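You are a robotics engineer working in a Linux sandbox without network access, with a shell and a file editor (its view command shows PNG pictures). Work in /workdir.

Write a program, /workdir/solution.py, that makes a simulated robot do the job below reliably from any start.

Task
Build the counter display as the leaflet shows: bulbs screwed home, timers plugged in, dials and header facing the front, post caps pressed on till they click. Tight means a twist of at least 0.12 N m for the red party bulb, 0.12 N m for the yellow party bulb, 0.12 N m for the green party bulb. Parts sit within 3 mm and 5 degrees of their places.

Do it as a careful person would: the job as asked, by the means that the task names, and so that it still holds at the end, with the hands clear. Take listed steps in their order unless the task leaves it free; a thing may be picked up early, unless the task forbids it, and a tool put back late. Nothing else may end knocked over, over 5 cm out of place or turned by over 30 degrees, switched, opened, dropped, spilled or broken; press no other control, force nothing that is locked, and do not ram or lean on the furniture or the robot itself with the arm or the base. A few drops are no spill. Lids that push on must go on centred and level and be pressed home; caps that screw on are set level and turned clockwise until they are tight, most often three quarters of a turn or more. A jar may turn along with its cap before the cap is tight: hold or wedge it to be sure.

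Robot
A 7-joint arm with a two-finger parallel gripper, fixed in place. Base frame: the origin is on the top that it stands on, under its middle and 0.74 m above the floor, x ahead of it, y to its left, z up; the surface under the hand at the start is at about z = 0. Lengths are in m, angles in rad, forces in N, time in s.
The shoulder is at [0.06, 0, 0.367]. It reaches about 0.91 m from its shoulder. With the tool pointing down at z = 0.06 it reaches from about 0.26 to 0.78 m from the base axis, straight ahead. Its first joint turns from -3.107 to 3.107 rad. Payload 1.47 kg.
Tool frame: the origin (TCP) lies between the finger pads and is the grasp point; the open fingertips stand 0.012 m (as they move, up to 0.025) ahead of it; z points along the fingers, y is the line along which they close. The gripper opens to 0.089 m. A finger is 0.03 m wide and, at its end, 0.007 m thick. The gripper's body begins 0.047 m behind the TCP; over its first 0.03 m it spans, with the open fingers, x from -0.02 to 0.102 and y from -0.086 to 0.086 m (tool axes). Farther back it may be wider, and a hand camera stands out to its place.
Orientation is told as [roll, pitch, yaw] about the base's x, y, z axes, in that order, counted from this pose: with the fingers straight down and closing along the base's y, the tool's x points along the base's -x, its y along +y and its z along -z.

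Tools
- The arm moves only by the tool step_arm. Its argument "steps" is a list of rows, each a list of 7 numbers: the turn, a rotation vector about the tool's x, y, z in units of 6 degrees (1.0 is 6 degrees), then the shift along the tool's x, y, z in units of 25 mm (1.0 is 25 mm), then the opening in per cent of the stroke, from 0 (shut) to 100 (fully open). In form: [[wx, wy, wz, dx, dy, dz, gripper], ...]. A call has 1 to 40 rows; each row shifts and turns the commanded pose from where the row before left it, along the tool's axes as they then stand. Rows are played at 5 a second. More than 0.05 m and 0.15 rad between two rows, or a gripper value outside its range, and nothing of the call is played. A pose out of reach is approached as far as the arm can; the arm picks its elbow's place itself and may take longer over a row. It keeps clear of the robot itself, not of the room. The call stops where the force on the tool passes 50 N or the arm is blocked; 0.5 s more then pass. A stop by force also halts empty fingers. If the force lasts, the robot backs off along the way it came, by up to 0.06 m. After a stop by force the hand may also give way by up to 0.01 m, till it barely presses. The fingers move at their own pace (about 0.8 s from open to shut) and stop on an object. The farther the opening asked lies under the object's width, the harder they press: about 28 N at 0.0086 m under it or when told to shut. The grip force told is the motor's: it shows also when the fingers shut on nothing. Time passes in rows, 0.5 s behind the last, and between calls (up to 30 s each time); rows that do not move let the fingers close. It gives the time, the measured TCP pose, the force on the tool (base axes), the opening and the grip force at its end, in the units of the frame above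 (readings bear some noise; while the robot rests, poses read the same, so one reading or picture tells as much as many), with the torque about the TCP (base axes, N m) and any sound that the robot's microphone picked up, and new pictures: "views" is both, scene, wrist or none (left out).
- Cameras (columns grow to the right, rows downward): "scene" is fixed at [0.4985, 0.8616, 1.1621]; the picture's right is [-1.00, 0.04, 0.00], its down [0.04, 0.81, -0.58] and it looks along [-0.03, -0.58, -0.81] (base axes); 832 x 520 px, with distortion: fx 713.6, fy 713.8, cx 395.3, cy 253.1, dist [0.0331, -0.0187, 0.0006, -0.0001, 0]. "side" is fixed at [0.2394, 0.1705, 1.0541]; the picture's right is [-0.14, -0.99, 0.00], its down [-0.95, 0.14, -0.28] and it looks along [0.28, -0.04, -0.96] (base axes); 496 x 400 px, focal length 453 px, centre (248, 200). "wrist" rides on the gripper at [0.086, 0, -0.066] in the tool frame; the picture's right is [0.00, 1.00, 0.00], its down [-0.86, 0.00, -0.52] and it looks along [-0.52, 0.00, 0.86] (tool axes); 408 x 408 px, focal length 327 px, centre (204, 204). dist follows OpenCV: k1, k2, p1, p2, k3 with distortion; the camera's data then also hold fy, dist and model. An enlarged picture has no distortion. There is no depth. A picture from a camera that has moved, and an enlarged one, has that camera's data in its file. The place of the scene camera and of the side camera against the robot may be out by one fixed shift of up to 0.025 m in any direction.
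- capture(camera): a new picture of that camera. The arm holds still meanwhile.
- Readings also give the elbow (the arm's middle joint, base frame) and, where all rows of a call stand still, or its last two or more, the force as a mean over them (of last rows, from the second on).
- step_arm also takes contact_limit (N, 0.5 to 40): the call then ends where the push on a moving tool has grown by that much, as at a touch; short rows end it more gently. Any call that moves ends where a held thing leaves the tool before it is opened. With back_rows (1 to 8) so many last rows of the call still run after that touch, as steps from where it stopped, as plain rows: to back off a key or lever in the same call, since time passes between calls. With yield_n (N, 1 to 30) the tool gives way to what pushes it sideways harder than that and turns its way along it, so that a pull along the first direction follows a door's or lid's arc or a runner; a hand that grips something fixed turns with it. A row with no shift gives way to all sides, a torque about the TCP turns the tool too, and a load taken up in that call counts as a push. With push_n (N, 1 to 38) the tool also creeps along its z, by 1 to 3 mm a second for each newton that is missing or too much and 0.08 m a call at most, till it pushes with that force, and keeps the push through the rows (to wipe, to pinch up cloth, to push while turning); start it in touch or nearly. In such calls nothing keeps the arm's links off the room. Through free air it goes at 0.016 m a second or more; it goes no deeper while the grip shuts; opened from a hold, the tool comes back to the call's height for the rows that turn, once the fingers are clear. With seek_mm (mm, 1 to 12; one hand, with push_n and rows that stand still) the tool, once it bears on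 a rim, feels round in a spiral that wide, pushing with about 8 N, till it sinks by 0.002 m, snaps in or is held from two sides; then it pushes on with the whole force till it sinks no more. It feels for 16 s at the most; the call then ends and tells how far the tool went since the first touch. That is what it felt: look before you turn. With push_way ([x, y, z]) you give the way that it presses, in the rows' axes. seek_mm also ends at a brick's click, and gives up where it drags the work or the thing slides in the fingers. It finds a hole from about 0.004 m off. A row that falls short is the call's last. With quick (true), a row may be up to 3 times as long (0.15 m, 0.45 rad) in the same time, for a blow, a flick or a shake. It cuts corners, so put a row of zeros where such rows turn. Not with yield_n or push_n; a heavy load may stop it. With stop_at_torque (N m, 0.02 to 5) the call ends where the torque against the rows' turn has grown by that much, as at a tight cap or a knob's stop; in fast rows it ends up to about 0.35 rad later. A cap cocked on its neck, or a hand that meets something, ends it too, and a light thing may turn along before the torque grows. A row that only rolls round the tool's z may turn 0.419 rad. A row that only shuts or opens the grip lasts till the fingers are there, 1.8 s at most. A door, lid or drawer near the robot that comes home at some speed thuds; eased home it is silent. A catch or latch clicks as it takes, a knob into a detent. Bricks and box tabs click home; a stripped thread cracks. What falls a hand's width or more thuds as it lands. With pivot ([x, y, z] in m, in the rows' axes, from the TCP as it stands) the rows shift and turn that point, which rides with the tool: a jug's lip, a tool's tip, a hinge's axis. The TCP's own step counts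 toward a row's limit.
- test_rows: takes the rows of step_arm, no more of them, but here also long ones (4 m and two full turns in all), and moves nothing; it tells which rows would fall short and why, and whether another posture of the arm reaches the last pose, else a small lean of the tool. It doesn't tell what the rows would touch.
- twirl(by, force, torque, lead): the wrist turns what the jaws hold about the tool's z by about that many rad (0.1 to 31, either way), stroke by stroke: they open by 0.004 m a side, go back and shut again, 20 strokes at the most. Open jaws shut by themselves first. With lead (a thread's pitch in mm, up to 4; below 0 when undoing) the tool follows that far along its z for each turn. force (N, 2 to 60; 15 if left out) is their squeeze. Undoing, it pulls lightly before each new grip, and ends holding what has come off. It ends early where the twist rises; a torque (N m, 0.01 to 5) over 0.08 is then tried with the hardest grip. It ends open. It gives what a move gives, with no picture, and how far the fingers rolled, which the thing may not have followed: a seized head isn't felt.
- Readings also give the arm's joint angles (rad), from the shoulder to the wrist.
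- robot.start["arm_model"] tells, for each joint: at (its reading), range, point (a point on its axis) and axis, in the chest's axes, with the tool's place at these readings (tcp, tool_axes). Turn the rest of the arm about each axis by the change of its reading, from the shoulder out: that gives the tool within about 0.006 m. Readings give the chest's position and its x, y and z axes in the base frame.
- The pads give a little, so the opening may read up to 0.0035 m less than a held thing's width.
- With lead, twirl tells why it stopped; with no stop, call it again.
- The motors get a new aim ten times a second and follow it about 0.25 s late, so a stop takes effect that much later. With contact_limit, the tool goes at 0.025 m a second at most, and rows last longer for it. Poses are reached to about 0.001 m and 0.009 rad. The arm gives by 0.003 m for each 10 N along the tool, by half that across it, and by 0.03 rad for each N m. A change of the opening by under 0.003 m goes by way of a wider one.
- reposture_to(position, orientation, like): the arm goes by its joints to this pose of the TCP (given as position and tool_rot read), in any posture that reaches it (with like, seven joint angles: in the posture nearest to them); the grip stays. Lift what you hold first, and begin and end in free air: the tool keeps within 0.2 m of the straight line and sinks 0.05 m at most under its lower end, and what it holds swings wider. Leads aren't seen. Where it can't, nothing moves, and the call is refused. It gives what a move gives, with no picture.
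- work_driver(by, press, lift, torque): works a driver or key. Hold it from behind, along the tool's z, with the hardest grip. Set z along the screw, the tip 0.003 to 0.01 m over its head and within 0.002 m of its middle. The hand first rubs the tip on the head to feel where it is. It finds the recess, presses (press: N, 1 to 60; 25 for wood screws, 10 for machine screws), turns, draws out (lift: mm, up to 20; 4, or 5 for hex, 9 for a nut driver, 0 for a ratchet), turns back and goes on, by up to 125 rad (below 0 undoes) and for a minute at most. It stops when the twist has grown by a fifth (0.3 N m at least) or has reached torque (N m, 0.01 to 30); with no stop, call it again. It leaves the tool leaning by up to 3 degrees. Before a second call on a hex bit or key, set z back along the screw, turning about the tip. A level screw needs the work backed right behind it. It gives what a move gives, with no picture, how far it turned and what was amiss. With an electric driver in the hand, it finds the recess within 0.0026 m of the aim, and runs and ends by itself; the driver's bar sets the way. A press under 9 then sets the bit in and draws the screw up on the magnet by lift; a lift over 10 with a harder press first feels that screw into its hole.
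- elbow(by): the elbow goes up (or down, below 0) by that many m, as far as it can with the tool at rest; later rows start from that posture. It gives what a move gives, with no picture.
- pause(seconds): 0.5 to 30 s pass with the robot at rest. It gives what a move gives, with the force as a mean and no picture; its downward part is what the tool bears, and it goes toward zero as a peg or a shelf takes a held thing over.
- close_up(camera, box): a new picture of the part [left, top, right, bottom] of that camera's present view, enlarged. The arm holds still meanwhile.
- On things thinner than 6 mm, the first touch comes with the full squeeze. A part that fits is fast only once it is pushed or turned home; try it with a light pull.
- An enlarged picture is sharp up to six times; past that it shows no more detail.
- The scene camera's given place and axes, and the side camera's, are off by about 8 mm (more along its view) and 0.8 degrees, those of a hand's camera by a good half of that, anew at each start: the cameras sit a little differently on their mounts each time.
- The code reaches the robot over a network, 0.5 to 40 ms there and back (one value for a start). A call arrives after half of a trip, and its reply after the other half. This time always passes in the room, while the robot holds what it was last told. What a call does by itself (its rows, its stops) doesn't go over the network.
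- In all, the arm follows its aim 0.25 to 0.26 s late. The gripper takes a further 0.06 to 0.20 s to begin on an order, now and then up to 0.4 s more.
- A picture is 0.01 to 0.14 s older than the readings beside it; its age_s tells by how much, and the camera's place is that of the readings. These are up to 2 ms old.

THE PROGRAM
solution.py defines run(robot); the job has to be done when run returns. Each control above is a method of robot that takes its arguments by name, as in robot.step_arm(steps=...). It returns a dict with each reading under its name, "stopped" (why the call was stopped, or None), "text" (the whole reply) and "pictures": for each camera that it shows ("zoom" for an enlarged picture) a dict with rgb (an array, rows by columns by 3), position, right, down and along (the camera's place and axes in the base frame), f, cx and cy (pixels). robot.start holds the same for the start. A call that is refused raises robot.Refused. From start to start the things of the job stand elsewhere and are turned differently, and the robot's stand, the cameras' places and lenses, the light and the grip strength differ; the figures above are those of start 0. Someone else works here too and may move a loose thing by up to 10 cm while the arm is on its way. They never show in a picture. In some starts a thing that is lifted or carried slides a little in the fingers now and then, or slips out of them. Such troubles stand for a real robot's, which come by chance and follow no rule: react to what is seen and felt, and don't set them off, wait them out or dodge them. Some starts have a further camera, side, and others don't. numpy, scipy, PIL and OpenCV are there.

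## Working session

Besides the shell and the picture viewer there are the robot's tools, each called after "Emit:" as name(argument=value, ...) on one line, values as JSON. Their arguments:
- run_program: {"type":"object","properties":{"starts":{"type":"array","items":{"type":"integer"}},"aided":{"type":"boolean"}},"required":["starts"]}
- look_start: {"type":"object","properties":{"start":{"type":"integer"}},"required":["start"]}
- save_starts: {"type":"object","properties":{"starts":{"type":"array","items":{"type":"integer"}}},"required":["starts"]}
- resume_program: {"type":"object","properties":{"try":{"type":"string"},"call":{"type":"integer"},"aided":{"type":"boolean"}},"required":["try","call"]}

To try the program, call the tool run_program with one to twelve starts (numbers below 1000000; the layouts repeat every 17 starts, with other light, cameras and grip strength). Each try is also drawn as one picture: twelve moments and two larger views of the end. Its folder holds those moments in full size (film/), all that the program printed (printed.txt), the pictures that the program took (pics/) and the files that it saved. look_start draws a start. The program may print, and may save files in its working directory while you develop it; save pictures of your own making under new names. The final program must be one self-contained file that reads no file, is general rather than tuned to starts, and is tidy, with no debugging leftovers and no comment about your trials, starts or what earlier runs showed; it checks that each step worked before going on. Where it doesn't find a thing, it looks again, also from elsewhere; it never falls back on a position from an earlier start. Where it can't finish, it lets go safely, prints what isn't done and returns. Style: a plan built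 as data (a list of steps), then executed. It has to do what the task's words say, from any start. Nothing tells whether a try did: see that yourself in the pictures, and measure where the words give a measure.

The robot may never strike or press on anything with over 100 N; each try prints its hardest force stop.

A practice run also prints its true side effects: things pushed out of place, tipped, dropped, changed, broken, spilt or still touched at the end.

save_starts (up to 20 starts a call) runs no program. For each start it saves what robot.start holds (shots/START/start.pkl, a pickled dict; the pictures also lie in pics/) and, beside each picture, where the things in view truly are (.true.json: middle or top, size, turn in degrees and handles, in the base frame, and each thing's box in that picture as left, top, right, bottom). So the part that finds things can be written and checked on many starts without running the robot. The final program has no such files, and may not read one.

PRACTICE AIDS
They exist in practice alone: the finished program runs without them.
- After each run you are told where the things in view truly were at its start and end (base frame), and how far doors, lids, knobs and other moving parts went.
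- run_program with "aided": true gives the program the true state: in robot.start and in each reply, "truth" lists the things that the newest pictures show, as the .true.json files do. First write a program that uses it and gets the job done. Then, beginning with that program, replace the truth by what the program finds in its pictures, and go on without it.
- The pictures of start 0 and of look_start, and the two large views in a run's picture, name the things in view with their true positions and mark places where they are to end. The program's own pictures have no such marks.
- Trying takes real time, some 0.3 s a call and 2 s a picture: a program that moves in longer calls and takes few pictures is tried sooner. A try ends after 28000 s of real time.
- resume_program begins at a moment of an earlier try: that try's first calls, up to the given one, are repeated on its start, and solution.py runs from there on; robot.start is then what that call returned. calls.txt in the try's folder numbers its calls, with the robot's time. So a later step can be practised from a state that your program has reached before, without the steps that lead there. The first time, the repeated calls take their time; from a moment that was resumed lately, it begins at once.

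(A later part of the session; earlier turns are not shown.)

```bash
cd /workdir; cat dev/src/40_kit.py dev/src/50_parts.py dev/src/60_cell.py
```

```text
# ---------------------------------------------------------------- the plinth and the kit board, in the kit frame

BOARD_TOP, PLINTH_TOP = 0.009, 0.035
LAMPS = [np.array((x, 0.005, 0.0635)) for x in (-0.072, 0, 0.072)]
OUTLETS = [np.array((x, -0.022, 0.057)) for x in (-0.148, 0.148)]
SLOTS = [np.array((x, -0.066, 0.0442)) for x in (-0.072, 0, 0.072)]
SLEEVES = [np.array((x, 0.066, 0.070)) for x in (-0.12, 0.12)]


def standing(top, half_x, half_y, foot=0.0):
    return block((top[0], top[1], (top[2] + foot) / 2), (half_x, half_y, (top[2] - foot) / 2))


FITTINGS = ([standing(top, 0.013, 0.013) for top in LAMPS] + [standing(top, 0.03, 0.03) for top in OUTLETS]
            + [standing(top, 0.0286, 0.0051) for top in SLOTS] + [standing(top, 0.0123, 0.0123) for top in SLEEVES])
PLINTH = FITTINGS + [standing((0, 0, PLINTH_TOP), 0.18, 0.085, BOARD_TOP)]
TERRACES = [standing(top, 0.03, 0.03) for top in OUTLETS] + PLINTH[-1:]
BOARD = ([standing((0, 0.07, BOARD_TOP), 0.43, 0.165)]
         + [standing((0.245, y, 0.031), 0.013, 0.013) for y in (-0.02, 0.07, 0.16)]
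         + [standing((0.36, y + dy, 0.031), 0.024, 0.004) for y in (0.015, 0.145) for dy in (-0.03, 0.03)]
         + [standing((-0.325, y, 0.031), 0.013, 0.013) for y in (0.03, 0.13)]
         + [standing((-0.245, y, 0.017), 0.015, 0.005) for y in (0.045, 0.115, 0.185)]
         + [standing((-0.395, y, 0.029), 0.006, 0.015) for y in (0.02, 0.16)])
# Too low to be in the way: the roses round the lamp holders, and the board's label.
ROSES = [standing((*top[:2], 0.040), 0.021, 0.021) for top in LAMPS]
LABEL = [standing((0.366, -0.082, BOARD_TOP), 0.055, 0.008)]
# The leaflet, the wall, and room for whatever lies on the bench beyond the board's ends.
BACKDROP = [(pose((0, 0.335, 0.125), -32 * DEG * X), np.array((0.215, 0.012, 0.17)), 0.0),
            block((0, 0.66, 0.5), (2, 0.2, 0.6)), standing((0.67, 0.07, 0.06), 0.2, 0.2),
            standing((-0.68, 0.07, 0.08), 0.2, 0.2)]

PLINTH_RIMS = np.vstack(
    [frame(top, 0.03, 0.03, BRIGHT, 8) for top in OUTLETS]
    + [frame(top, 0.0286, 0.0051, BRIGHT, 5, 0.25) for top in SLOTS]
    + [frame(top, 0.0123, 0.0123, BRIGHT, 5, 0.25) for top in SLEEVES]
    + [ring(top, 0.015, BRIGHT, 24) for top in LAMPS]
    + [ring((*top[:2], 0.040), 0.022, BRIGHT, 20) for top in LAMPS]
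    + [frame((0, 0, PLINTH_TOP - 0.0005), 0.18, 0.085, -BRIGHT, 10, 0.05)])
PLINTH_HOLES = np.vstack([ring(top, 0.00745, -BRIGHT, 16) for top in LAMPS]
                         + [ring(top + x * X, 0.0029, -BRIGHT, 10) for top in OUTLETS for x in (-0.0095, 0.0095)])


def plinth_outline(eye):
    shape = np.vstack([skyline(PLINTH_RIMS, eye), PLINTH_HOLES])
    return shape[~screened(eye, shape[:, :3] + 0.001 * Z, FITTINGS)]


WHITE_SPOTS = np.array([top + (x, y, 0) for top in OUTLETS for x in (-0.02, 0.02) for y in (-0.02, 0, 0.02)]
                       + [top + (x, 0, -0.008) for top in LAMPS for x in (-0.01, 0.01)]
                       + [top - 0.012 * Z for top in SLEEVES for _ in range(2)])
BLUE_SPOTS = np.array([(x, y, PLINTH_TOP) for x, y in itertools.chain(
    itertools.product((-0.09, -0.045, 0, 0.045, 0.09), (-0.042, 0.05, 0.074)),
    itertools.product((-0.166, 0.166), (-0.072, 0.04, 0.072)))])
BOARD_SPOTS = np.array([(x, y, 0.02) for x, y in itertools.chain(
    itertools.product((-0.15, -0.075, 0, 0.075, 0.15), (-0.11, 0.11)),
    itertools.product((-0.205, 0.205), (-0.06, 0, 0.06)))])


def plinth_guesses(view, count=4):
    """The likeliest poses of the kit, judged by the plinth's blue top and white fittings."""
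    rgb = cv2.GaussianBlur(view.rgb, (0, 0), max(1.0, 0.003 * view.focal[0] / view.pose[2, 3]))
    blue = ramp((rgb[..., 2] - rgb[..., :2].max(-1)) / (rgb[..., 2] + 10), 0.06, 0.2)
    light = np.log(rgb.min(-1) + 5)
    white = ramp(light, *np.percentile(light, (35, 97)))
    span = np.arange(-0.9, 0.9, 0.008)
    places = np.stack(np.meshgrid(span, span, [0.0]), -1).reshape(-1, 3)
    around = np.array([(x, y, PLINTH_TOP) for x in (-0.05, 0, 0.05) for y in (-0.05, 0, 0.05)])
    blueness = view.look_up(blue, places[:, None] + around).mean(1)
    places = places[np.argsort(-blueness)[:min(1500, max(1, (blueness > 0.25).sum()))]]
    angles, scores = np.arange(0, 360, 4) * DEG, []
    for angle in angles:
        def mean(image, spots):
            return view.look_up(image, places[:, None] + apply(spin(Z, angle), spots)).mean(1)
        scores.append(mean(blue - 0.5 * white, BLUE_SPOTS) + mean(white - blue, WHITE_SPOTS) - mean(blue, BOARD_SPOTS))
    scores, guesses = np.array(scores), []
    for _ in range(count):
        i, j = np.unravel_index(scores.argmax(), scores.shape)
        guesses.append(pose(places[j], angles[i] * Z))
        scores[np.ix_(np.abs(wrap(angles - angles[i])) < 0.3, norm(places - places[j], axis=1) < 0.04)] = -9
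    return guesses


def find_plinth(view):
    """The kit's pose as one view shows it, or None."""
    fits = [fit_pose([view], plinth_outline, guess, (0.02, 0.02, 0.01), (0.01, 0.01, 0.1),
                     (0.007, 0.005, 0.003, 0.002, 0.001), slide=0.012) for guess in plinth_guesses(view)]
    found, result = max(fits, key=lambda pair: pair[1].count)
    if result.support < 0.35 or result.count < 80:
        return None
    level = view.on_level(view.project(apply(found, 0.05 * Z)), 0.05)
    return pose((*level[:2], 0), azimuth(found[:, 0]) * Z)


def calibrate(views, kit, mount, kit_spread, mount_spread, slide):
    """Refines the kit's pose and a camera's mount together, from pictures of the plinth."""
    terms = [(view, plinth_outline, lambda values, given=view.given:
              inv(given @ mount @ nudge(values[6:])) @ kit @ nudge(values)) for view in views]
    result = fit(terms, np.r_[kit_spread, mount_spread], (0.004, 0.003, 0.002, 0.001, 0.0006, 0.0006), slide)
    return kit @ nudge(result.values), mount @ nudge(result.values[6:]), result


def white_balance(view, kit):
    """Gains that turn the outlets' tops a neutral white."""
    spots = apply(kit, WHITE_SPOTS[:12])
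    white = np.median(view.colours(view.project(spots[view.sees(spots)])), axis=0)
    return white.mean() / white


# ---------------------------------------------------------------- the parts; each has its origin in the middle of its foot

@dataclass(frozen=True)
class Colour:
    """A hue with its tolerance, in degrees, and a mix of channels that sets it off from grey and from wood."""
    hue: float
    leeway: float
    mix: tuple

    def paint(self, rgb):
        hue, saturation, value = np.moveaxis(cv2.cvtColor(rgb, cv2.COLOR_RGB2HSV), -1, 0)
        miss = np.abs((hue - self.hue + 180) % 360 - 180)
        return ramp(miss, self.leeway, self.leeway / 2) * ramp(saturation, 0.3, 0.5) * ramp(value, 12, 25)


RED, ORANGE = Colour(357, 14, (1, -1.4, 0.4)), Colour(18, 11, (1, -1.4, 0.4))
YELLOW, GREEN = Colour(48, 12, (-0.3, 1, -0.7)), Colour(138, 40, (-1.3, 1.5, -0.2))
BLUE = Colour(205, 16, (-1, 0, 1))


@dataclass
class Grip:
    """The tool's pose in the part's frame, the width between the pads, and the opening to come with.

    tip: the angle by which the closing fingers tip the part over its x axis.
    rolls: how far the part may roll from one pad towards the other.
    """
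    tool: np.ndarray
    width: float
    opening: float
    cost: float
    tip: float = 0.0
    rolls: tuple = (0,)

    def on(self, T):
        return T @ spin(X, self.tip) @ self.tool


def turns(count):
    return [spin(Z, 2 * np.pi * i / count) for i in range(count)]


def both_ways(*degrees):
    return np.unique(np.outer((-DEG, DEG), degrees))


def pinches(at, sides, width, opening, leans, depths, cost=0.0, axes=np.eye(4), **details):
    """Grips with the camera to one of the `sides` and the fingertips one of the `depths` past a point."""
    return [Grip(pose(at) @ axes @ hand_pose((0, 0, 0), side, lean) @ pose((depth - tip_reach(width)) * Z),
                 width, opening, cost + 0.5 * rank, **details)
            for side in sides for lean in leans for rank, depth in enumerate(depths)]


def nips(at, sides, width, slopes, cost, face):
    """Grips on the edges of a thin part, from either face, that a lower corner of the fingertips barely passes.

    `face` has its z square to the part; the slopes are those of the hand over that face, in degrees.
    """
    grips = []
    for flip, side, slope, (rank, depth) in itertools.product((0, np.pi), sides, slopes, enumerate((0.006, 0.0012))):
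        lean = (90 - slope) * DEG
        corner = (0.015 * np.sign(-lean), 0, tip_reach(width))
        tool = pose(at) @ face @ spin(Y, flip) @ hand_pose(-depth * Z, side, lean) @ pose(np.negative(corner))
        grips.append(Grip(tool, width, width + 0.010, cost + rank))
    return grips


class Kind:
    """What the parts of one kind share.

    anchor: the middle of its bulk.
    blocks, balls: the part as an obstacle and as a load.
    alike: the turns that leave it the same; lookalike: those that leave only its silhouette the same.
    doubts: the turns that are tried at each look, since one picture tells them apart.
    tumbles: the turns, in degrees, that bring it into its ways of lying, grouped by how far these are from upright.
    steady: the groups of tumbles in which it may be laid down.
    blur, headings: how coarsely its place, and how finely its heading, is searched for.
    play: how far it may rise, tilt about its own x and y, and turn, where it stands.
    wobble: how far it may tilt and turn in its seat if it is not home.
    makeshifts: other turns in which it goes into its seat, with their costs.
    outlook: how far above its seat the hand stops to look.
    probe, touch: how far it goes into its seat at first, and with at most what force; bite: from where on it is in.
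    depth, push: how far the hand takes it in, and with what force; sunk: how far it is in when it is home.
    top, press: where and how hard the fingertips press it home.
    """
    alike = lookalike = doubts = turns(1)
    steady, makeshifts = (), []
    blur, headings = 0.008, 24
    wobble = (0.04, 0.04, 0.03)
    corners = (0,)
    outlook, probe, bite = 0.025, 0.007, 0.004
    touch, push, press = 4, 5, 12
    clicks = False

    def __init__(self, colour=None):
        self.colour = colour
        self.rests = [(stage, self.resting(turn)) for stage, group in enumerate(self.tumbles) for turn in group]

    @property
    def sunk(self):
        return self.depth

    @property
    def fall(self):
        """How far it goes into its seat by its own weight."""
        return 0.002 if self.clicks else self.depth

    def resting(self, turn):
        """Its pose, turned like this, on a level surface and with its anchor over the origin."""
        T = pose(turn=np.multiply(turn, DEG)) @ pose(-self.anchor)
        return raised(T, max(np.abs(B[2, :3]) @ half + rounding - B[2, 3] for B, half, rounding in moved(T, self.blocks)))

    def bedded(self, T, level):
        """The way of resting on the level that T comes near to, or else T."""
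        anchor = apply(T, self.anchor)
        for (_, rest), turn in itertools.product(self.rests, self.alike):
            height, twist = level + apply(rest, self.anchor)[2], T @ inv(rest @ turn)
            if tilt_of(twist) < 0.14 and abs(anchor[2] - height) < 0.006:
                return pose((*anchor[:2], level), azimuth(twist[:, 0]) * Z) @ rest @ turn
        return T

    def nearest(self, T, other):
        """Of the poses in which the part is the same as at T, the one that is least turned against the other pose."""
        return min((T @ turn for turn in self.alike), key=lambda same: apart(same, other)[1])

    def faces_right(self, view, T):
        return True

    def entering(self, corner, inset, height):
        """Its pose as it comes to its seat, in the frame of the seat's mouth."""
        return pose(height * Z)


class Card(Kind):
    """A flat part that goes into its seat with one lower corner first.  The hand camera sees it edge on."""
    corners = (-1, 1)
    tumbles = [[(0, 0, 0)], [(90, 0, 0), (-90, 0, 0)]]

    def entering(self, corner, inset, height, slope=1.0):
        tip = corner * self.HALF * X
        return pose(tip + (-corner * inset, 0, height), corner * slope * self.SLOPE * Y) @ pose(-tip)


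class Bulb(Kind):
    anchor, RADIUS, SEAM, SLIGHT = 0.0563 * Z, 0.0222, 0.0426, both_ways(0, 4, 8, 12)
    blocks = [block(anchor, (0, 0, 0), RADIUS), block((0, 0, 0.02), (0, 0, 0.013), 0.007)]
    balls = np.array([(*anchor, RADIUS), (0, 0, 0.007, 0.007), (0, 0, 0.024, 0.01)])
    alike = turns(12)
    tumbles = [[(0, 0, 0)], [(73, 0, 0)]]
    play, wobble = (1e-4, 0.04, 0.04, 1e-6), (0.003, 0.003, 1e-6)
    depth, sunk = 0.0115, 0.0202
    steady = (1,)
    grips = (pinches(anchor, [0], 0.045, 0.060, np.arange(-45, 16, 15) * DEG, (0.020, 0.014, 0.009), rolls=SLIGHT)
             + pinches(anchor, np.arange(12) * 30 * DEG, 0.045, 0.056, both_ways(0, 20), (0.012,), 3,
                       spin(X, -73 * DEG), rolls=SLIGHT))

    def outline(self, eye):
        fringe = 0.0036 * max(norm(eye - self.anchor) - 0.15, 0)
        globe = ball_outline(self.anchor, self.RADIUS - fringe, eye, self.colour.mix, 48)
        seam = near_side(ring(self.SEAM * Z, 0.018, self.colour.mix, 30), eye)
        ends = near_side(np.vstack([ring(0.0224 * Z, 0.008, BRIGHT, 24), ring(0.0035 * Z, 0.0065, BRIGHT, 24, either=1)]), eye)
        seam[:, 6:9] = ends[:, 6:9] = -Z
        stem = np.vstack([cone_outline((0.004, 0.0069), (0.0195, 0.0069), eye, BRIGHT, 8, either=1),
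                          cone_outline((0.023, 0.0083), (0.029, 0.0102), eye, BRIGHT, 4, either=1),
                          cone_outline((0.029, 0.0102), (self.SEAM, 0.018), eye, BRIGHT, 4, either=1), ends])
        aside = norm(np.cross(unit(stem[:, :3] - eye), self.anchor - eye), axis=1)
        return np.vstack([globe[globe[:, 2] > self.SEAM], seam[(seam[:, :3] - self.anchor) @ unit(eye - self.anchor) > 0.006],
                          stem[(aside > self.RADIUS + 0.001) | (eye[2] < self.anchor[2])]])


class Timer(Kind):
    anchor, top, DIAL, FACE = 0.035 * Z, 0.0555 * Z, np.array((0, -0.018, 0.0555)), 0.0512
    HALF = np.array((0.0259, 0.0439, 0.0163))
    blocks = [block(anchor, HALF - 0.005, 0.005), block(DIAL - 0.004 * Z, (0.018, 0.018, 0), 0.004),
              block(0.011 * Z, (0.0095, 0, 0.0085), 0.0025)]
    balls = np.array(grid((-0.009, 0.009), (-0.027, -0.009, 0.009, 0.027), (0.037,), 0.018)
                     + grid((-0.0095, 0.0095), (0,), (0.003, 0.011), 0.003))
    tumbles = [[(0, 0, 0), (23, 0, 0), (-23, 0, 0)], [(90, 0, 0), (-90, 0, 0)], [(0, 49, 0), (0, -49, 0)],
               [(0, 90, 0), (0, -90, 0), (180, 0, 0)]]
    lookalike = turns(1) + [pose(0.035 * Z, np.pi * axis) @ pose(-0.035 * Z) for axis in (X, Y, Z)]
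    doubts = turns(2)
    play = (0.003, 0.2, 0.2, 0.2)
    blur = 0.018
    depth, touch, push, press = 0.019, 10, 20, 38
    clicks, steady = True, (0, 1, 3)
    grips = (sum((pinches((0, y, 0.035), both_ways(90), 0.052, 0.066, np.arange(-180, 180, 15) * DEG, (0.011, 0.005, 0),
< truncated lines 295-332 >
...), eye, self.colour.mix, 0.003)
        facing = unit(eye - self.anchor)[1]
        if abs(facing) < 0.25:
            return shape
        field = frame((0, 0, 0), 0.0203, 0.0079, np.negative(self.colour.mix), 8, 0.2)
        return np.vstack([shape[(shape[:, 1] * facing > 0) | (abs(facing) < 0.8)],
                          placed(pose((0, 0.0015 * np.sign(facing), 0.0174), np.pi / 2 * X), field)])

    def faces_right(self, view, T):
        """Whether the lettering is above the price field.  Only a ticket that lies down can be the wrong way up."""
        bands = [apply(T, np.array(grid((-0.001, 0.001), (0,), (z - 0.001, z, z + 0.001), 0))[:, None, :3]
                       + np.linspace(-0.009, 0.009, 19)[:, None] * X) for z in (0.0305, 0.0045)]
        upper, lower = (np.abs(np.diff(view.colours(view.project(band))[..., 2])).mean() for band in bands)
        return tilt_of(T) < 0.3 or abs(unit(view.pose[:3, 3] - T[:3, 3]) @ T[:3, 1]) < 0.4 or upper > lower


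class Post(Kind):
    LENGTH = 0.177
    anchor, top = LENGTH / 2 * Z, LENGTH * Z
    blocks = [block(anchor, (0.008, 0.008, LENGTH / 2))]
    balls = np.array(grid((0,), (0,), np.linspace(0.009, LENGTH - 0.009, 12), 0.01))
    lookalike = turns(4)
    tumbles = [[(0, 0, 0)], [(90, 0, 0), (-90, 0, 0), (0, 90, 0), (0, -90, 0)]]
    steady, makeshifts = (1,), [(turn, 8) for turn in lookalike[1:]]
    blur, headings = 0.025, 72
    play = (1e-4, 0.006, 0.006, 0.03)
    probe, bite, depth = 0.018, 0.01, 0.035
    SIDES = np.arange(4) * 90 * DEG
    grips = (pinches(top - 0.015 * Z, SIDES, 0.016, 0.036, both_ways(0, 12, 24), (0.022,))
             + pinches(top - 0.03 * Z, SIDES, 0.016, 0.036, both_ways(35, 45, 60), (0, -0.003, -0.006, -0.009), 1)
             + pinches(anchor, SIDES, 0.016, 0.036, both_ways(75, 90, 105), (0.005, 0.001), 1))

    def outline(self, eye):
        top = self.top
        shape = [box_outline(self.anchor, (0.008, 0.008, self.LENGTH / 2), eye, BRIGHT, 0.006, either=1),
                 line(top - 0.008 * (X + Y), top - 0.008 * (X - Y), -X, BRIGHT, 6, either=1),
                 line(top - 0.004 * Y, top + 0.004 * Y, X, BRIGHT, 6)]
        for side in (-Y, Y):
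            shape += [line(top + 0.008 * (side - X), top + 0.008 * (side + X), side, BRIGHT, 6, either=1),
                      line(top + 0.005 * side, top + 0.005 * side + 0.008 * X, -side, BRIGHT, 4, 0.2)]
            if eye[0] > 0.02:
                lip = 0.008 * X + 0.002 * side
                shape.append(line(lip + 0.04 * Z, lip + 0.165 * Z, side, -BRIGHT, 12))
        return np.vstack(shape)


class Header(Card):
    HALF, HEIGHT, SLOPE, HOOK = 0.119, 0.130, 5 * DEG, 0.007
    anchor, top = HEIGHT / 2 * Z, HEIGHT * Z
    blocks = [block(anchor, (HALF, 0.0015, HEIGHT / 2))]
    balls = np.array(grid(np.linspace(-0.114, 0.114, 13), (0,), np.linspace(0.005, 0.125, 6), 0.005))
    lookalike, doubts = turns(2), [spin(X, lean * DEG) @ turn for turn in turns(2) for lean in (0, -3, 3)]
    blur = 0.04
    play, wobble = (1e-4, 0.03, 1e-4, 0.02), (0.003, 0.08, 0.01)
    depth, push = 0.142, 8
    grips = sum((pinches((x, 0, 0.122), (0, np.pi), 0.003, 0.040, both_ways(0, 15, 30, 42), (0.0245,),
                         20 * abs(x) + 300 * tip ** 2, tip=tip)
                 for x in (0, -0.02, 0.02, -0.04, 0.04) for tip in both_ways(0, 2.7, 5.4)), [])

    def outline(self, eye):
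        printed = eye[1] < -0.02
        sides = box_outline(self.anchor, (self.HALF, 0.0015, self.HEIGHT / 2), eye,
                            self.colour.mix if printed else BRIGHT, 0.008, either=not printed)
        top = [line((-self.HALF, y, self.HEIGHT), (self.HALF, y, self.HEIGHT), np.sign(y) * Y, BRIGHT, 20, 0.02, 1)
               for y in (-0.0015, 0.0015)]
        return np.vstack([sides[sides[:, 2] < self.HEIGHT - 0.001], *top])

    def faces_right(self, view, T):
        """Whether the face in view is blue just where the printed one should be."""
        side = apply(inv(T), view.pose[:3, 3])[1]
        spots = apply(T, self.balls[self.balls[:, 2] > 0.04, :3])
        spots = spots[view.sees(spots)]
        if abs(side) < 0.04 or len(spots) < 10:
            return True
        return (view.look_up(self.colour.paint(view.rgb), spots).mean() > 0.25) == (side < 0)


class Cap(Kind):
    anchor, top = 0.009 * Z, 0.018 * Z
    blocks = [block(anchor, (0.0115, 0.0115, 0.009))]
    balls = np.array(grid((-0.004, 0.004), (-0.004, 0.004), (0.009,), 0.009))
    alike, lookalike = turns(4), turns(1) + [pose(top, np.pi * Y)]
    tumbles = [[(0, 0, 0)], [(90, 0, 0)], [(180, 0, 0)]]
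    play = (1e-4, 1e-4, 1e-4, 0.2)
    depth, touch, push, press = 0.009, 6, 12, 20
    clicks, steady = True, (0, 1, 2)
    grips = pinches(anchor, [0], 0.023, 0.040, np.arange(-165, 166, 15) * DEG, (0.005, 0.001, -0.003, -0.007))

    def outline(self, eye):
        return box_outline(self.anchor, (0.0113, 0.0113, 0.0092), eye, self.colour.mix, 0.0025, 0.0012)

    def faces_right(self, view, T):
        """Whether the end in view is evenly lit if it is the top, and unevenly if it is the mouth."""
        slant, span = unit(apply(inv(T), view.pose[:3, 3]) - self.anchor)[2], np.linspace(-0.0075, 0.0075, 9)
        spots = np.array(grid(span, span, [self.top[2] * (slant > 0)], 1))
        spots = spots[view.sees(apply(T, spots[:, :3]))]
        if abs(slant) < 0.35 or len(spots) < 60:
            return True
        light = np.log(view.colours(view.project(apply(T, spots[:, :3])))[:, 0] + 5)
        return ((light - spots @ np.linalg.lstsq(spots, light)[0]).std() > 0.13) == (slant < 0)


@dataclass(eq=False)
class Part:
    """A part, where it was last believed to be in the base frame, and whether it is known to be there."""
    kind: Kind
    pose: np.ndarray
    seen: bool = True
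    fitted: bool = False

    @property
    def place(self):
        return apply(self.pose, self.kind.anchor)


# ---------------------------------------------------------------- finding postures and ways between them

@dataclass
class Exit:
    """Straight moves that lead from a pose into the open, and the posture there."""
    path: list
    q: np.ndarray
    length: float


class Cell:
    """The arm among the things around it."""

    def __init__(self, arm):
        self.arm, self.chain = arm, arm.chain
        self.kit = self.board = None
        self.parts = []
        self.held = self.hold = None

    def carry(self, part, hold):
        """Notes which part is in the hand, if any, and its pose in the tool frame."""
        self.held, self.hold = part, hold
        self.arm.load = NO_LOAD if part is None else np.c_[apply(hold, part.kind.balls[:, :3]), part.kind.balls[:, 3]]

    def part_blocks(self, without=None, doubtful=False):
        return [piece for part in self.parts if (part.seen or doubtful) and part is not without
                for piece in moved(part.pose, part.kind.blocks)]

    def blocks(self, without=None):
        """All that the arm must keep clear of, but for one part; that is the held one unless another is named."""
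        found = STAND + [block((0, 0, -0.1), (2, 2, 0.1))]
        if self.kit is not None:
            found += moved(self.kit, PLINTH) + moved(self.board, BOARD + BACKDROP)
        return found + self.part_blocks(without or self.held, doubtful=True)

    def level(self, point):
        """The height of the surface under a point."""
        for B, half, _ in moved(self.kit, TERRACES) + moved(self.board, BOARD[:1]):
            if (np.abs(apply(inv(B), point)) < half)[:2].all():
                return B[2, 3] + half[2]
        return 0.0

    def free_spots(self, part, count=3):
        """Poses, with all headings, at those few places on the board that have the most room round them."""
        spots = apply(self.board, np.array(grid(np.arange(-0.36, 0.37, 0.02), np.arange(-0.04, 0.19, 0.02), [0.02], 0))[:, :3])
        gaps = clearance(spots[:, None], 0, [(B, half, rounding) for B, half, rounding in self.blocks(part)
                                             if B[2, 3] > BOARD_TOP])
        found = []
        for _ in range(count):
            found.append(spots[gaps.argmax()] * (1, 1, 0) + BOARD_TOP * Z)
            gaps[norm(spots - found[-1], axis=1) < 0.1] = -1
        return np.array([pose(spot) @ turn for spot in found for turn in turns(12)])

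    def move_kit(self, kit):
        """Notes the plinth's new pose; what is fitted to it goes along."""
        for part in self.parts:
            if part.fitted:
                part.pose = kit @ inv(self.kit) @ part.pose
        self.kit = kit

    def rate(self, paths, balls, blocks, margin=0.0):
        """What each short path of tool poses (n, m, 4, 4) costs; infinite if it is out of reach or not free."""
        costs, gaps = np.full(len(paths), np.inf), np.ones(len(paths))
        free = np.flatnonzero(tilt_of(paths[:, 0] @ DOWN) < 65 * DEG)
        for i in range(paths.shape[1]):
            gaps[free] = np.minimum(gaps[free], room(paths[free, i], balls, blocks))
            free = free[gaps[free] > margin]
        if len(free):
            q, reached, cost = None, True, 0
            for i in range(paths.shape[1]):
                q, there = self.chain.solve(paths[free, i], q)
                reached &= there & (clearance(*self.chain.body(q, NO_LOAD), blocks) > 0.01)
                cost = np.maximum(cost, self.chain.awkwardness(q))
            cost += 0.03 * np.abs(q - self.arm.q).sum(1) + 2 * ramp(gaps[free], margin + 0.008, margin) ** 2
            costs[free] = np.where(reached, cost, np.inf)
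        return costs

    def open_to(self, opening):
        """Sets the opening of the empty hand, first drawing it back if the fingers would meet something."""
        arm = self.arm
        if abs(opening - arm.opening) > 0.001:
            balls = np.vstack([finger_balls(gap) for gap in np.linspace(arm.gap, opening, 5)])
            for _ in range(3):
                if room(arm.tool[None], balls, self.blocks())[0] < 0.005:
                    arm.glide(arm.tool @ pose(-0.025 * Z))
            arm.set_opening(opening)

    def exits(self, T, q, balls, blocks):
        """Ways up from a pose, and from there in or out, that end in a posture fit to sweep the joints from."""
        outward = unit((T[:3, 3] - self.chain.shoulder) * (1, 1, 0))
        least = min(room(T[None], balls, blocks)[0] - 0.002, 0.008)
        found = []
        for first in (Z, -T[:3, 2]):
            for up, out in itertools.product((0, 0.05, 0.1, 0.17, 0.25), (0, 0.06, -0.06, 0.14, -0.14, -0.28)):
                above = pose(up * first) @ T
                path = [above] * bool(up) + [pose(out * outward) @ above] * bool(out)
                gaps = room(along([T] + path), balls, blocks)
                if gaps.min() > least and gaps[-1] > 0.03:
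                    found.append(Exit(path, q, up + abs(out)))
        if not found:
            return []
        corners = np.array([(way.path or [T])[0] for way in found])
        stops, turned = self.chain.solve(corners, np.tile(q, (len(found), 1)))
        stops, reached = self.chain.solve(np.array([(way.path or [T])[-1] for way in found]), stops)
        easy = turned & reached & (stops[:, 3] < self.chain.high[3] - 0.06)
        return [Exit(way.path, stop, way.length) for way, stop, ok in zip(found, stops, easy) if ok]

    def is_free(self, a, b, balls, blocks):
        """Whether a sweep of the joints keeps its distance, which at its ends may be less."""
        centres, radii = self.chain.body(sweep(a, b), balls)
        gaps = clearance(centres, radii, blocks)
        ends = [gaps[end] + 0.15 * norm(centres - centres[end], axis=2).max(1) for end in (0, -1)]
        return min(gaps[0], gaps[-1]) > 0.004 and (gaps >= np.minimum(np.minimum(*ends) - 0.002, 0.025)).all()

    def legs(self, a, b):
        """Splits a sweep of the joints until the tool keeps near the straight line in each piece."""
        places = self.chain.forward(sweep(a, b))[0][:, :3, 3]
        stray = norm(places - np.linspace(places[0], places[-1], len(places)), axis=1).max()
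        if stray < 0.16 and places[:, 2].min() > min(places[0, 2], places[-1, 2]) - 0.03:
            return [b]
        return self.legs(a, (a + b) / 2) + self.legs((a + b) / 2, b)

    def swing(self, q):
        """Sweeps the joints to a posture.  A part is carried the same way, but slowly and in straight moves."""
        arm = self.arm
        if self.held or not all(arm.reposture(leg) for leg in self.legs(arm.q, q)):
            poses = self.chain.forward(sweep(arm.q, q))[0]
            arm.glide(*poses[:0:-3][::-1])
            if not is_near(arm.tool, poses[-1], 0.01, 0.05) and not arm.reposture(q):
                raise Trouble('the arm does not get there')

    def travel(self, goal):
        """Brings the tool to a pose: straight into the open, a sweep of the joints, and straight in again."""
        arm, balls, blocks = self.arm, self.arm.balls(), self.blocks()
        if is_near(arm.tool, goal, 0.12, 0.3):
            gaps = room(np.array([between(arm.tool, goal, share) for share in np.linspace(0, 1, 12)]), balls, blocks)
            if gaps.min() > min(gaps[0], gaps[-1], 0.012) - 0.002:
                return arm.glide(goal)
        q, reached = self.chain.solve(goal[None])
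        entries = self.exits(goal, q[0], balls, blocks) if reached[0] else []
        for attempt in range(3 * bool(entries)):
            pairs = sorted(itertools.product(self.exits(arm.tool, arm.q, balls, blocks), entries),
                           key=lambda pair: sum(way.length + 0.1 * bool(way.path) for way in pair))
            out, entry = next(((out, entry) for out, entry in pairs[:40] + pairs[40::len(pairs) // 100 + 1]
                               if self.is_free(out.q, entry.q, balls, blocks)), (None, None))
            if out is None:
                if attempt:
                    break
                arm.move(raised(arm.tool @ pose(-0.04 * Z), 0.02), pace=0.005, contact_limit=8)
                continue
            if out.path:
                arm.glide(*out.path)
                if not self.is_free(arm.q, entry.q, balls, blocks):
                    continue
            self.swing(entry.q)
            if entry.path:
                arm.glide(*entry.path[-2::-1], goal)
            return
        raise Trouble('there is no free way')


def room(poses, balls, blocks):
    return clearance(carried(poses, balls), balls[:, 3], blocks)


def along(corners):
    """Poses at short intervals on straight moves that keep the tool's orientation."""
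    places = [np.linspace(a[:3, 3], b[:3, 3], int(apart(a, b)[0] / 0.012) + 2) for a, b in zip(corners, corners[1:])]
    places = np.vstack([corners[0][:3, 3]] + places)
    poses = np.tile(corners[0], (len(places), 1, 1))
    poses[:, :3, 3] = places
    return poses


def sweep(a, b):
    return np.linspace(a, b, int(np.abs(b - a).max() / 0.04) + 6)
```

```bash
cd /workdir; sed -n 183,228p dev/src/50_parts.py
```

```text
    blur = 0.018
    depth, touch, push, press = 0.019, 10, 20, 38
    clicks, steady = True, (0, 1, 3)
    grips = (sum((pinches((0, y, 0.035), both_ways(90), 0.052, 0.066, np.arange(-180, 180, 15) * DEG, (0.011, 0.005, 0),
                          20 * abs(y)) for y in (0, -0.012, 0.012, -0.024, 0.024)), [])
             + sum((pinches((0, 0, 0.035), both_ways(90), 0.056, 0.072, both_ways(0, 15, 30), (0.016, 0.011), 12 * abs(roll),
                            spin(Y, roll), rolls=both_ways(0, 12, 24)) for roll in both_ways(12, 24)), [])
             + pinches((0, 0.024, 0.035), (0, np.pi), 0.0326, 0.050, both_ways(0, 15, 30, 45, 60, 75, 90), (0.004, -0.002),
                       axes=spin(X, -np.pi / 2))
             + pinches((0, -0.018, 0.0372), (0, np.pi), 0.0368, 0.054, both_ways(0, 20, 40, 60, 80), (0.004, -0.002), 2,
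                       spin(X, np.pi / 2)))

    def outline(self, eye):
        rim = ring(self.DIAL, 0.022, -BRIGHT, 40)
        details = [skyline(rim, eye) if eye[2] > self.DIAL[2] else near_side(rim, eye)]
        if eye[2] > self.DIAL[2]:
            details += [near_side(ring((*self.DIAL[:2], self.FACE), 0.022, -BRIGHT, 40), eye)]
            details += [ring((x, 0.023, self.FACE), 0.0025, -BRIGHT, 8) for x in (-0.0096, 0.0096)]
        details += [placed(pose(at), cone_outline((0.002, 0.0023), (0.018, 0.0023), eye - at, BRIGHT, 5, either=1))
                    for at in (-0.0095 * X, 0.0095 * X)]
        details = np.vstack(details)
        return np.vstack([box_outline(self.anchor, self.HALF, eye, BRIGHT, 0.007, 0.006, either=1),
                          details[~screened(eye, details[:, :3], [block(self.anchor, self.HALF - 0.001)])]])


class Ticket(Card):
    HALF, SLOPE, HOOK = 0.025, 14 * DEG, 0.004
    anchor, top = 0.018 * Z, 0.036 * Z
    blocks = [block(anchor, (HALF, 0.0015, 0.018))]
    balls = np.array(grid(np.linspace(-0.022, 0.022, 7), (0,), (0.003, 0.018, 0.033), 0.003))
    lookalike = turns(1) + [pose(top, np.pi * Y)]
    steady, makeshifts = (1,), [(spin(Z, np.pi), 3)]
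    blur = 0.014
    play, wobble = (1e-4, 0.04, 1e-4, 0.04), (0.08, 0.08, 0.01)
    outlook, bite, depth, touch = 0.09, 0.002, 0.0092, 1.5
    grips = (pinches(0.027 * Z, (0, np.pi), 0.003, 0.014, both_ways(0, 12, 24, 32), (0.010, 0.006, 0.003))
             + pinches(0.027 * Z, both_ways(90), 0.050, 0.060, both_ways(0, 10, 20, 30), (0.010, 0.006, 0.003), 2)
             + nips(0.021 * Z, both_ways(90), 0.050, (25, 30, 37, 45, 60, 75, 90), 4, spin(X, np.pi / 2))
             + nips(anchor, (0, np.pi), 0.036, (90,), 5, spin(X, np.pi / 2)))

    def outline(self, eye):
        shape = box_outline(self.anchor, (self.HALF, 0.0015, 0.018), eye, self.colour.mix, 0.003)
        facing = unit(eye - self.anchor)[1]
        if abs(facing) < 0.25:
            return shape
        field = frame((0, 0, 0), 0.0203, 0.0079, np.negative(self.colour.mix), 8, 0.2)
```

```bash
cd /workdir; cat dev/src/70_eyes.py
```

```text
# ---------------------------------------------------------------- looking with the hand camera

def is_sound(result, support=0.5):
    return result.support > support and result.count >= 20


def settle(views, kind, guess, slide):
    """The pose of a part that lies near the guess and in the same way, and the fit."""
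    pivot, play, along = guess @ pose(kind.anchor), kind.play, 0.01
    if tilt_of(guess) > 0.3:
        pivot, play = pose(pivot[:3, 3]), (1e-4, 1e-4, 1e-4, 0.2)
    elif isinstance(kind, Card) and abs(unit(apply(inv(pivot), views[0].pose[:3, 3]))[1]) < 0.25:
        along = 0.0002
    return fit_pose(views, kind.outline, guess, (along, 0.01, play[0]), play[1:],
                    (0.003, 0.002, 0.0012, 0.0007, 0.0005), slide, pivot)


def recognise(views, kind, guesses, refine, trust=1.15):
    """Refines the guesses, trusting the later ones less; gives the best pose and its fit, or None."""
    best, least = None, 0
    for found, result in map(refine, guesses):
        if is_sound(result) and result.merit > least and all(kind.faces_right(view, found) for view in views):
            best, least = (found, result), trust * result.merit
    return best


def likeness(view, kind, T, reach):
    """A quick measure of how well the part shows within reach of T, and the pixel that its anchor then has."""
    seen = inv(view.pose) @ T
    anchor = apply(seen, kind.anchor)
    shape = kind.outline(inv(seen)[:3, 3])[::2]
    shape = shape[view.sees(apply(T, shape[:, :3]))]
    if len(shape) < 10:
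        return -1, view.pixels(anchor)
    shift, score = best_shift(view, shape, *edge_pixels(view, shape, seen), reach * view.focal[0] / anchor[2], 8)
    return score * len(shape) ** 0.3, view.pixels(anchor) + shift


def peaks(view, kind, marks):
    """The middles of the patches in which the marks of a part crowd, the densest first."""
    scale = view.focal[0] / norm(view.on_level(view.centre, 0.04) - view.pose[:3, 3])
    marks = cv2.GaussianBlur(marks, (0, 0), kind.blur * scale)
    span = scale * norm(np.ptp(kind.balls[:, :3], axis=0))
    pixels = np.stack(np.meshgrid(*map(np.arange, view.size)), -1)
    for _ in range(12):
        top = np.unravel_index(marks.argmax(), marks.shape)
        if marks[top] < 0.04:
            return
        near = norm(pixels - pixels[top], axis=2) < max(0.8 * span, 2 * kind.blur * scale)
        labels = cv2.connectedComponents((near & (marks > 0.4 * marks[top])).astype(np.uint8))[1]
        patch = labels == labels[top]
        yield pixels[patch].mean(0)
        marks[cv2.GaussianBlur(patch.astype(np.float32), (0, 0), kind.blur * scale) > 0.05] = 0


def attitudes(kind, centre, level):
    """Poses in which a part may be met with round a point: resting on a level, or without one, turned any way."""
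    if level is not None:
        return [pose((*centre[:2], level)) @ turn @ rest for _, rest in kind.rests for turn in turns(kind.headings)]
    spiral = [spin(X, np.arccos(1 - (i + 0.5) / 40)) @ spin(Z, 2.4 * i) for i in range(80)]
    return [pose(centre) @ turn @ tilt @ pose(-kind.anchor) for tilt in spiral for turn in turns(16)]


def make_out(views, kind, centre, level):
    """The pose, near a point, that several views bear out best, and the fit; or None."""
    rated, guesses = [], []
    for T in attitudes(kind, centre, level):
        scores, pixels = zip(*(likeness(view, kind, T, 1.5 * kind.blur) for view in views))
        anchor = apply(T, kind.anchor)
        places = [view.on_level(pixel, anchor[2]) for view, pixel in zip(views, pixels)]
        place = meeting(views, pixels, centre) if level is None else np.mean(places, axis=0)
        rated.append((sum(scores), pose(place - anchor) @ T))
    for _, T in sorted(rated, key=lambda pair: -pair[0]):
        if len(guesses) < 10 and all(apart(kind.nearest(T, other), other)[1] > 20 * DEG for other in guesses):
            guesses.append(T)

    def refine(guess, reaches=(0.003, 0.002, 0.0012, 0.0007, 0.0005)):
        return fit_pose(views, kind.outline, guess, 0.01, 0.2, reaches, pivot=guess @ pose(kind.anchor))

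    best, _ = max((refine(refine(T, (0.008, 0.006, 0.004, 0.003))[0]) for T in guesses), key=lambda pair: pair[1].merit)
    return recognise(views, kind, best @ np.array(kind.lookalike), refine, 1.0)


class Eyes:
    """Finds the kit and its parts, and sees how a part lies in the hand."""

    def __init__(self, cell):
        self.cell, self.arm = cell, cell.arm
        self.mount, self.balance = np.eye(4), 1.0
        self.blemishes = []

    def view(self, box=None):
        view = View(self.arm.picture(box), self.mount, self.balance)
        view.fingers = moved(self.arm.tool, finger_blocks(self.arm.gap))
        if self.cell.held:
            self.cell.held.pose = self.arm.tool @ self.cell.hold
        return view

    def focus(self, view, part=None):
        """Sets what may hide a part, or else the plinth, in this view."""
        cell = self.cell
        view.screens = view.fingers + cell.part_blocks(part)
        if part:
            view.screens += moved(cell.kit, PLINTH) + moved(cell.board, BOARD[1:])
        return view

    def look_at(self, point, distance, sides=None, slant=20 * DEG, part=None, margin=0.015):
        """A view of a point, if it can be had from one of the azimuths `sides` and that far off the vertical."""
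        cell = self.cell
        aim = apply(CAMERA_IN_TOOL, distance * unit(np.array((0, -0.08, 1))))
        ways = np.array(list(itertools.product(np.arange(12) * 30 * DEG, np.array((-20, -5, 10, 25)) * DEG)))
        poses = np.array([hand_pose(point, *way) @ pose(-aim) for way in ways])
        blocks = cell.blocks()
        costs = cell.rate(poses[:, None], self.arm.balls(), blocks, margin) + 2 * np.abs(27 * DEG - ways[:, 1] - slant)
        if sides is not None:
            costs += 1.5 * np.abs(wrap(ways[:, :1] - sides)).min(1)
        if part:
            spots = apply(part.pose, part.kind.balls[:, :3])
            costs += [3 * screened(eye, spots, cell.blocks(part)).mean() for eye in (poses @ CAMERA_IN_TOOL)[:, :3, 3]]
        for i in np.argsort(costs)[:4]:
            if np.isfinite(costs[i]):
                try:
                    cell.travel(poses[i])
                    return self.view()
                except Lost:
                    raise
                except Trouble:
                    continue
        raise Trouble('there is no place to look from')

    def glance(self):
        """The kit's rough pose from the fixed cameras; the arm makes way for them if it has to."""
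        arm = self.arm
        cameras = [name for name in ('scene', 'side') if name in arm.robot.start['pictures']]
        for swing in (0, 0.9, -0.9, 0.01):
            if swing:
                self.cell.travel(hand_pose((0.06 + 0.33 * np.cos(swing), 0.33 * np.sin(swing), 0.42), swing))
            for name in cameras + ['wrist']:
                kit = find_plinth(View(arm.robot.capture(camera=name)['pictures'][name]))
                if kit is not None:
                    yield kit

    def survey(self, homes):
        """Finds the kit, measures the hand camera's mount on the plinth, and looks where the parts are."""
        cell = self.cell
        for kit in self.glance():
            self.lay_out(kit, homes)
            first = self.look_at(apply(kit, 0.05 * Z), 0.38, slant=10 * DEG, margin=0.06)
            kit = find_plinth(first)
            if kit is not None:
                break
        else:
            raise Trouble('the plinth is not to be seen')
        self.lay_out(kit, homes)
        self.balance = white_balance(first, kit)
        views, heading = [first], azimuth(kit[:, 0])
        for at, distance, side, slant in (((0.27, 0.07, 0.05), 0.34, 180, 15), ((0.13, 0, 0.06), 0.17, 90, 30),
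                                          ((0, -0.01, 0.06), 0.19, 200, 30), ((-0.13, 0, 0.06), 0.17, 0, 30),
                                          ((-0.27, 0.07, 0.08), 0.36, 0, 20)):
            views.append(self.look_at(apply(cell.kit, at), distance, heading + side * DEG, slant * DEG, margin=0.03))
            self.align(views)
        if self.align(views).support < 0.5:
            raise Trouble('the pictures of the plinth do not agree')
        self.lay_out(cell.kit, homes)
        overviews = [views[1] if apply(inv(cell.kit), part.place)[0] > 0 else views[-1] for part in cell.parts]
        for part, view in zip(cell.parts, overviews):
            self.track(part, view)
        for part, view in zip(cell.parts, overviews):
            if not part.seen:
                self.search(part, view)
        if all(part.seen for part in cell.parts):
            self.blemishes = [(view, cv2.dilate(self.marks(view), np.ones((5, 5)))) for view in views[:2] + views[-1:]]

    def lay_out(self, kit, homes):
        self.cell.kit = self.cell.board = kit
        self.cell.parts = [Part(kind, kit @ home) for kind, home in homes]

    def align(self, views):
        """Refines the kit's pose and the camera's mount on all views so far."""
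        for view in views:
            self.focus(view)
        self.cell.kit, self.mount, result = calibrate(
            views, self.cell.kit, self.mount, (0.01, 0.01, 1e-5, 1e-5, 1e-5, 0.03), (0.005,) * 3 + (0.012,) * 3, 0.012)
        for view in views:
            view.pose = view.given @ self.mount
        return result

    def check_plinth(self, view):
        """Follows the plinth if it has shifted a little; False if it is not where it was."""
        kit, result = fit_pose([self.focus(view)], plinth_outline, self.cell.kit, (0.002, 0.002, 1e-6),
                               (1e-6, 1e-6, 0.003), (0.003, 0.0015, 0.0008, 0.0005))
        if result.support > 0.5 and result.count > 40:
            self.cell.move_kit(kit)
        return result.support > 0.5 or result.tried < 40

    def refind_plinth(self):
        cell = self.cell
        for side in np.arange(3) * 120 * DEG:
            view = self.focus(self.look_at(apply(cell.kit, 0.05 * Z), 0.34, side, 10 * DEG, margin=0.04))
            fits = [fit_pose([view], plinth_outline, guess, (0.01, 0.01, 1e-6), (1e-6, 1e-6, 0.05),
                             (0.005, 0.003, 0.002, 0.001, 0.0006), 0.02) for guess in [cell.kit] + plinth_guesses(view)]
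            kit, result = max(fits, key=lambda pair: pair[1].merit)
            if result.support > 0.55 and result.count > 40:
                return cell.move_kit(kit)
        raise Trouble('the plinth is not to be seen')

    def track(self, part, view):
        """Whether a view shows the part about where it was; its pose is then brought up to date."""
        kind, views = part.kind, [self.focus(view, part)]
        guesses = kind.bedded(part.pose, self.cell.level(part.place)) @ np.array(kind.doubts)
        found = recognise(views, kind, guesses, lambda guess: settle(views, kind, guess, 0.008))
        part.seen = bool(found) and is_sound(found[1], 0.65 if tilt_of(found[0]) < 0.3 else 0.55)
        if part.seen:
            part.pose = found[0]
        return part.seen

    def unclaimed(self, view, part=None):
        """A picture of how likely a stray part is to show at each pixel, given the known things."""
        cell, eye = self.cell, view.pose[:3, 3]
        pixels = np.stack(np.meshgrid(np.arange(1, view.size[0], 3), np.arange(1, view.size[1], 3)), -1)
        points = view.on_level(pixels, -0.003).reshape(-1, 3)

        def shadow(blocks, operation=cv2.MORPH_DILATE):
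            mask = screened(eye, points, blocks).reshape(pixels.shape[:2])
            return cv2.morphologyEx(mask.astype(np.uint8), operation, np.ones((4, 4)))

        known = shadow(view.fingers + STAND + moved(cell.board, BACKDROP[:2]) + cell.part_blocks(part))
        if not (part and part.kind.colour):
            known |= shadow(moved(cell.kit, FITTINGS + ROSES) + moved(cell.board, BOARD[1:] + LABEL))
            for B, half, _ in moved(cell.kit, PLINTH[-1:]) + moved(cell.board, BOARD[:1]):
                known |= shadow([(B, half, 0)], cv2.MORPH_GRADIENT)
                known |= shadow([(raised(B, half[2]), half * (1, 1, 0.01), 0)], cv2.MORPH_GRADIENT)
            for earlier, blemishes in self.blemishes:
                known |= earlier.look_up(blemishes, view.on_level(pixels, BOARD_TOP)) > 0.3
        return cv2.resize((1 - known) * (0.3 + 0.7 * shadow(moved(cell.board, BOARD[:1]))), tuple(view.size))

    def marks(self, view, part=None):
        """A picture of what hints at a stray part: its colour, or else the edges of something grey."""
        if part and part.kind.colour:
            return part.kind.colour.paint(view.rgb) * self.unclaimed(view, part)
        light = np.log(view.rgb.mean(-1) + 15)
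        sharp, soft = (np.hypot(*np.gradient(cv2.GaussianBlur(light, (0, 0), size))) for size in (1.0, 4.0))
        grey = cv2.dilate(ramp(view.rgb.min(-1) / (view.rgb.max(-1) + 10), 0.6, 0.7), np.ones((5, 5)))
        return ramp(sharp - soft, 0.005, 0.015) * grey * self.unclaimed(view, part)

    def study(self, part, centre):
        """Looks from several sides at what lies near a point; True if that is the part, whose pose is then known."""
        kind, views, pixels = part.kind, [], []
        for side in (0, 120 * DEG, 240 * DEG):
            aim = np.r_[centre[:2], max(centre[2], kind.anchor[2])]
            view = self.focus(self.look_at(aim, 0.19 + kind.anchor[2], side, 30 * DEG), part)
            pixel = next((pixel for pixel in peaks(view, kind, self.marks(view, part))
                          if norm(view.on_level(pixel, centre[2]) - centre) < 0.04 + kind.anchor[2]), None)
            if pixel is not None:
                views, pixels = views + [view], pixels + [pixel]
                centre = meeting(views, pixels, centre)
            if not views:
                return False
            for level in [self.cell.level(centre)] * (len(views) > 1) + [None] * (len(views) > 2):
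                found = make_out(views, kind, centre, level)
                if found and is_sound(found[1], 0.75 if level is not None else 0.55) and self.is_vacant(part, found[0]):
                    part.pose = kind.bedded(found[0], self.cell.level(apply(found[0], kind.anchor)))
                    part.seen = True
                    return True
        return False

    def is_vacant(self, part, T):
        """Whether a part can be at this pose without being mistaken for another."""
        return all(norm(apply(T, part.kind.anchor) - other.place) > 0.012
                   for other in self.cell.parts if other.seen and other is not part)

    def spot(self, part, view, tried):
        """Studies the places in a view that hint at a part, but for those already tried; True if it is found."""
        for pixel in itertools.islice(peaks(view, part.kind, self.marks(view, part)), 3):
            point = view.on_level(pixel, 0.035)
            x, y, _ = apply(inv(self.cell.board), point)
            if abs(x) < 0.6 and -0.35 < y < 0.28 and all(norm(point - other) > 0.03 for other in tried):
                tried.append(point)
                if self.study(part, point):
                    return True
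        return False

    def search(self, part, view=None):
        """Looks for a part: in the given view, from round where it was, and then all over the board."""
        cell, tried, part.seen = self.cell, [], False
        near = np.r_[part.place[:2], 0.04]
        stations = sorted((apply(cell.board, (x, y, 0.04)) for y in (0.1, -0.15) for x in (-0.35, 0, 0.35)),
                          key=lambda point: norm(point - near))
        for i, point in enumerate([None] * bool(view) + [near] * 2 + stations):
            with contextlib.suppress(Trouble):
                if point is not None:
                    cell.open_to(STROKE)
                    view = self.look_at(point, 0.28 + part.kind.anchor[2] if point is near else 0.38, 2.2 * i, 15 * DEG)
                if self.track(part, view) or self.spot(part, view, tried):
                    return

    def retrace(self, part, haunts):
        """Looks whether a part that left the fingers right over one of its haunts has dropped into it."""
        fallen = raised(part.pose, self.cell.level(part.place) - part.pose[2, 3])
        for T in haunts:
            if norm((T - fallen)[:2, 3]) < 0.02:
                part.pose = T
                self.cell.open_to(STROKE)
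                if self.track(part, self.look_at(part.place, 0.2 + part.kind.anchor[2], slant=40 * DEG, part=part)):
                    return
        part.pose = fallen

    def face(self, part):
        """Looks at the face of a standing card, since its edge does not show where it is along its length."""
        if part.seen and tilt_of(part.pose) < 0.3:
            sides = azimuth(part.pose[:, 1]) + np.array((0, np.pi))
            view = self.look_at(part.place, 0.16 + 2.5 * part.kind.anchor[2], sides, 40 * DEG, part)
            if not self.track(part, view):
                self.search(part, view)

    def review(self, point):
        """Looks whether the loose parts round a point are still where they were."""
        self.cell.open_to(STROKE)
        view = self.look_at(point, 0.3)
        near = [part for part in self.cell.parts if not part.fitted and norm(part.place - point) < 0.13]
        for part in [part for part in near if not self.track(part, view)]:
            self.search(part, view)

    def check_hold(self, view, rolls):
        """Measures how the part lies between the pads, where it can slide and turn."""
        cell, part = self.cell, self.cell.held
        kind, seen, view = part.kind, inv(CAMERA_IN_TOOL @ self.mount), self.focus(view, part)
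        free = (0.003, 0.0002, 0.003, 0.001 + 0.2 * max(rolls), 0.05, 0.001)

        def measure(views, hold, reaches, slide=0.0):
            result = fit([(self.focus(each, part), kind.outline, lambda values: seen @ nudge(values) @ hold)
                          for each in views], free, reaches, slide)
            return nudge(result.values) @ hold, result

        def rating(pair):
            distance, angle = apart(pair[0] @ pose(kind.anchor), cell.hold @ pose(kind.anchor))
            return pair[1].merit * pair[1].support * (1 - 4 * distance - 0.5 * angle)

        sag = -self.arm.tool[2, :3] * (1, 0, 1)
        trials = [pose(slide * sag, (roll, swing, 0)) @ cell.hold for roll in rolls
                  for slide in (0, 0.006, 0.012, 0.018) for swing in np.arange(-24, 25, 3) * DEG]
        trials.sort(key=lambda trial: -likeness(view, kind, self.arm.tool @ trial, 0.004)[0])
        fits = ([measure([view], cell.hold, (0.0012, 0.0012, 0.0007))]
                + [measure([view], trial, (0.002, 0.0012, 0.0007), 0.004) for trial in trials[:8]])
        hold, result = max(fits, key=rating)
        if is_sound(result):
            points = apply(self.arm.tool @ hold, kind.outline(apply(inv(hold), CAMERA_IN_TOOL[:3, 3]))[:, :3])
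            points = points[view.sees(points)]
            rows = view.project(points)[:, 1]
            views = [view, self.view(view.box_around(points[rows < rows.min() + 60], 25))]
            cell.carry(part, max((measure(views, hold, (0.001, 0.0006, 0.0004)) for hold, _ in fits), key=rating)[0])

    def shows_home(self, part, goal, views):
        """Whether the views show a part at its goal, to within 3 mm and 5 degrees."""
        kind, views = part.kind, [self.focus(view, part) for view in views]
        goal = kind.nearest(goal, part.pose)
        believed = min((goal @ turn for turn in kind.lookalike), key=lambda T: apart(T, part.pose)[1])
        found = recognise(views, kind, [believed], lambda guess: fit_pose(
            views, kind.outline, guess, (0.0001, 0.0001, 0.006), kind.wobble, (0.004, 0.003, 0.002, 0.0012, 0.0007, 0.0005)))
        part.seen = bool(found)
        if part.seen:
            part.pose = found[0]
        return part.seen and misplacement(kind, part.pose, goal) < 1

    def inspect(self, part, goal):
        """Looks, from several sides if need be, whether a part is at its goal."""
        kind, views = part.kind, []
        front = azimuth(self.cell.kit[:, 1]) + np.array((0, np.pi))
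        for turn in (0.8, -0.8, 0) if isinstance(kind, Ticket) else (0, 0.7, -0.7):
            sides = front + turn if turn or isinstance(kind, Card) else None
            distance = 0.13 + 2 * kind.anchor[2] * (1 + 0.7 * bool(views))
            part.seen = True
            views.append(self.look_at(apply(goal, kind.anchor), distance, sides, 45 * DEG, part))
            if self.shows_home(part, goal, views):
                return True
        return False


def misplacement(kind, T, goal):
    """How far a part is from its place, as a share of what is allowed."""
    distance = norm(apply(T, kind.anchor) - apply(goal, kind.anchor))
    return max(distance / 0.003, apart(T, goal)[1] / (5 * DEG))
```

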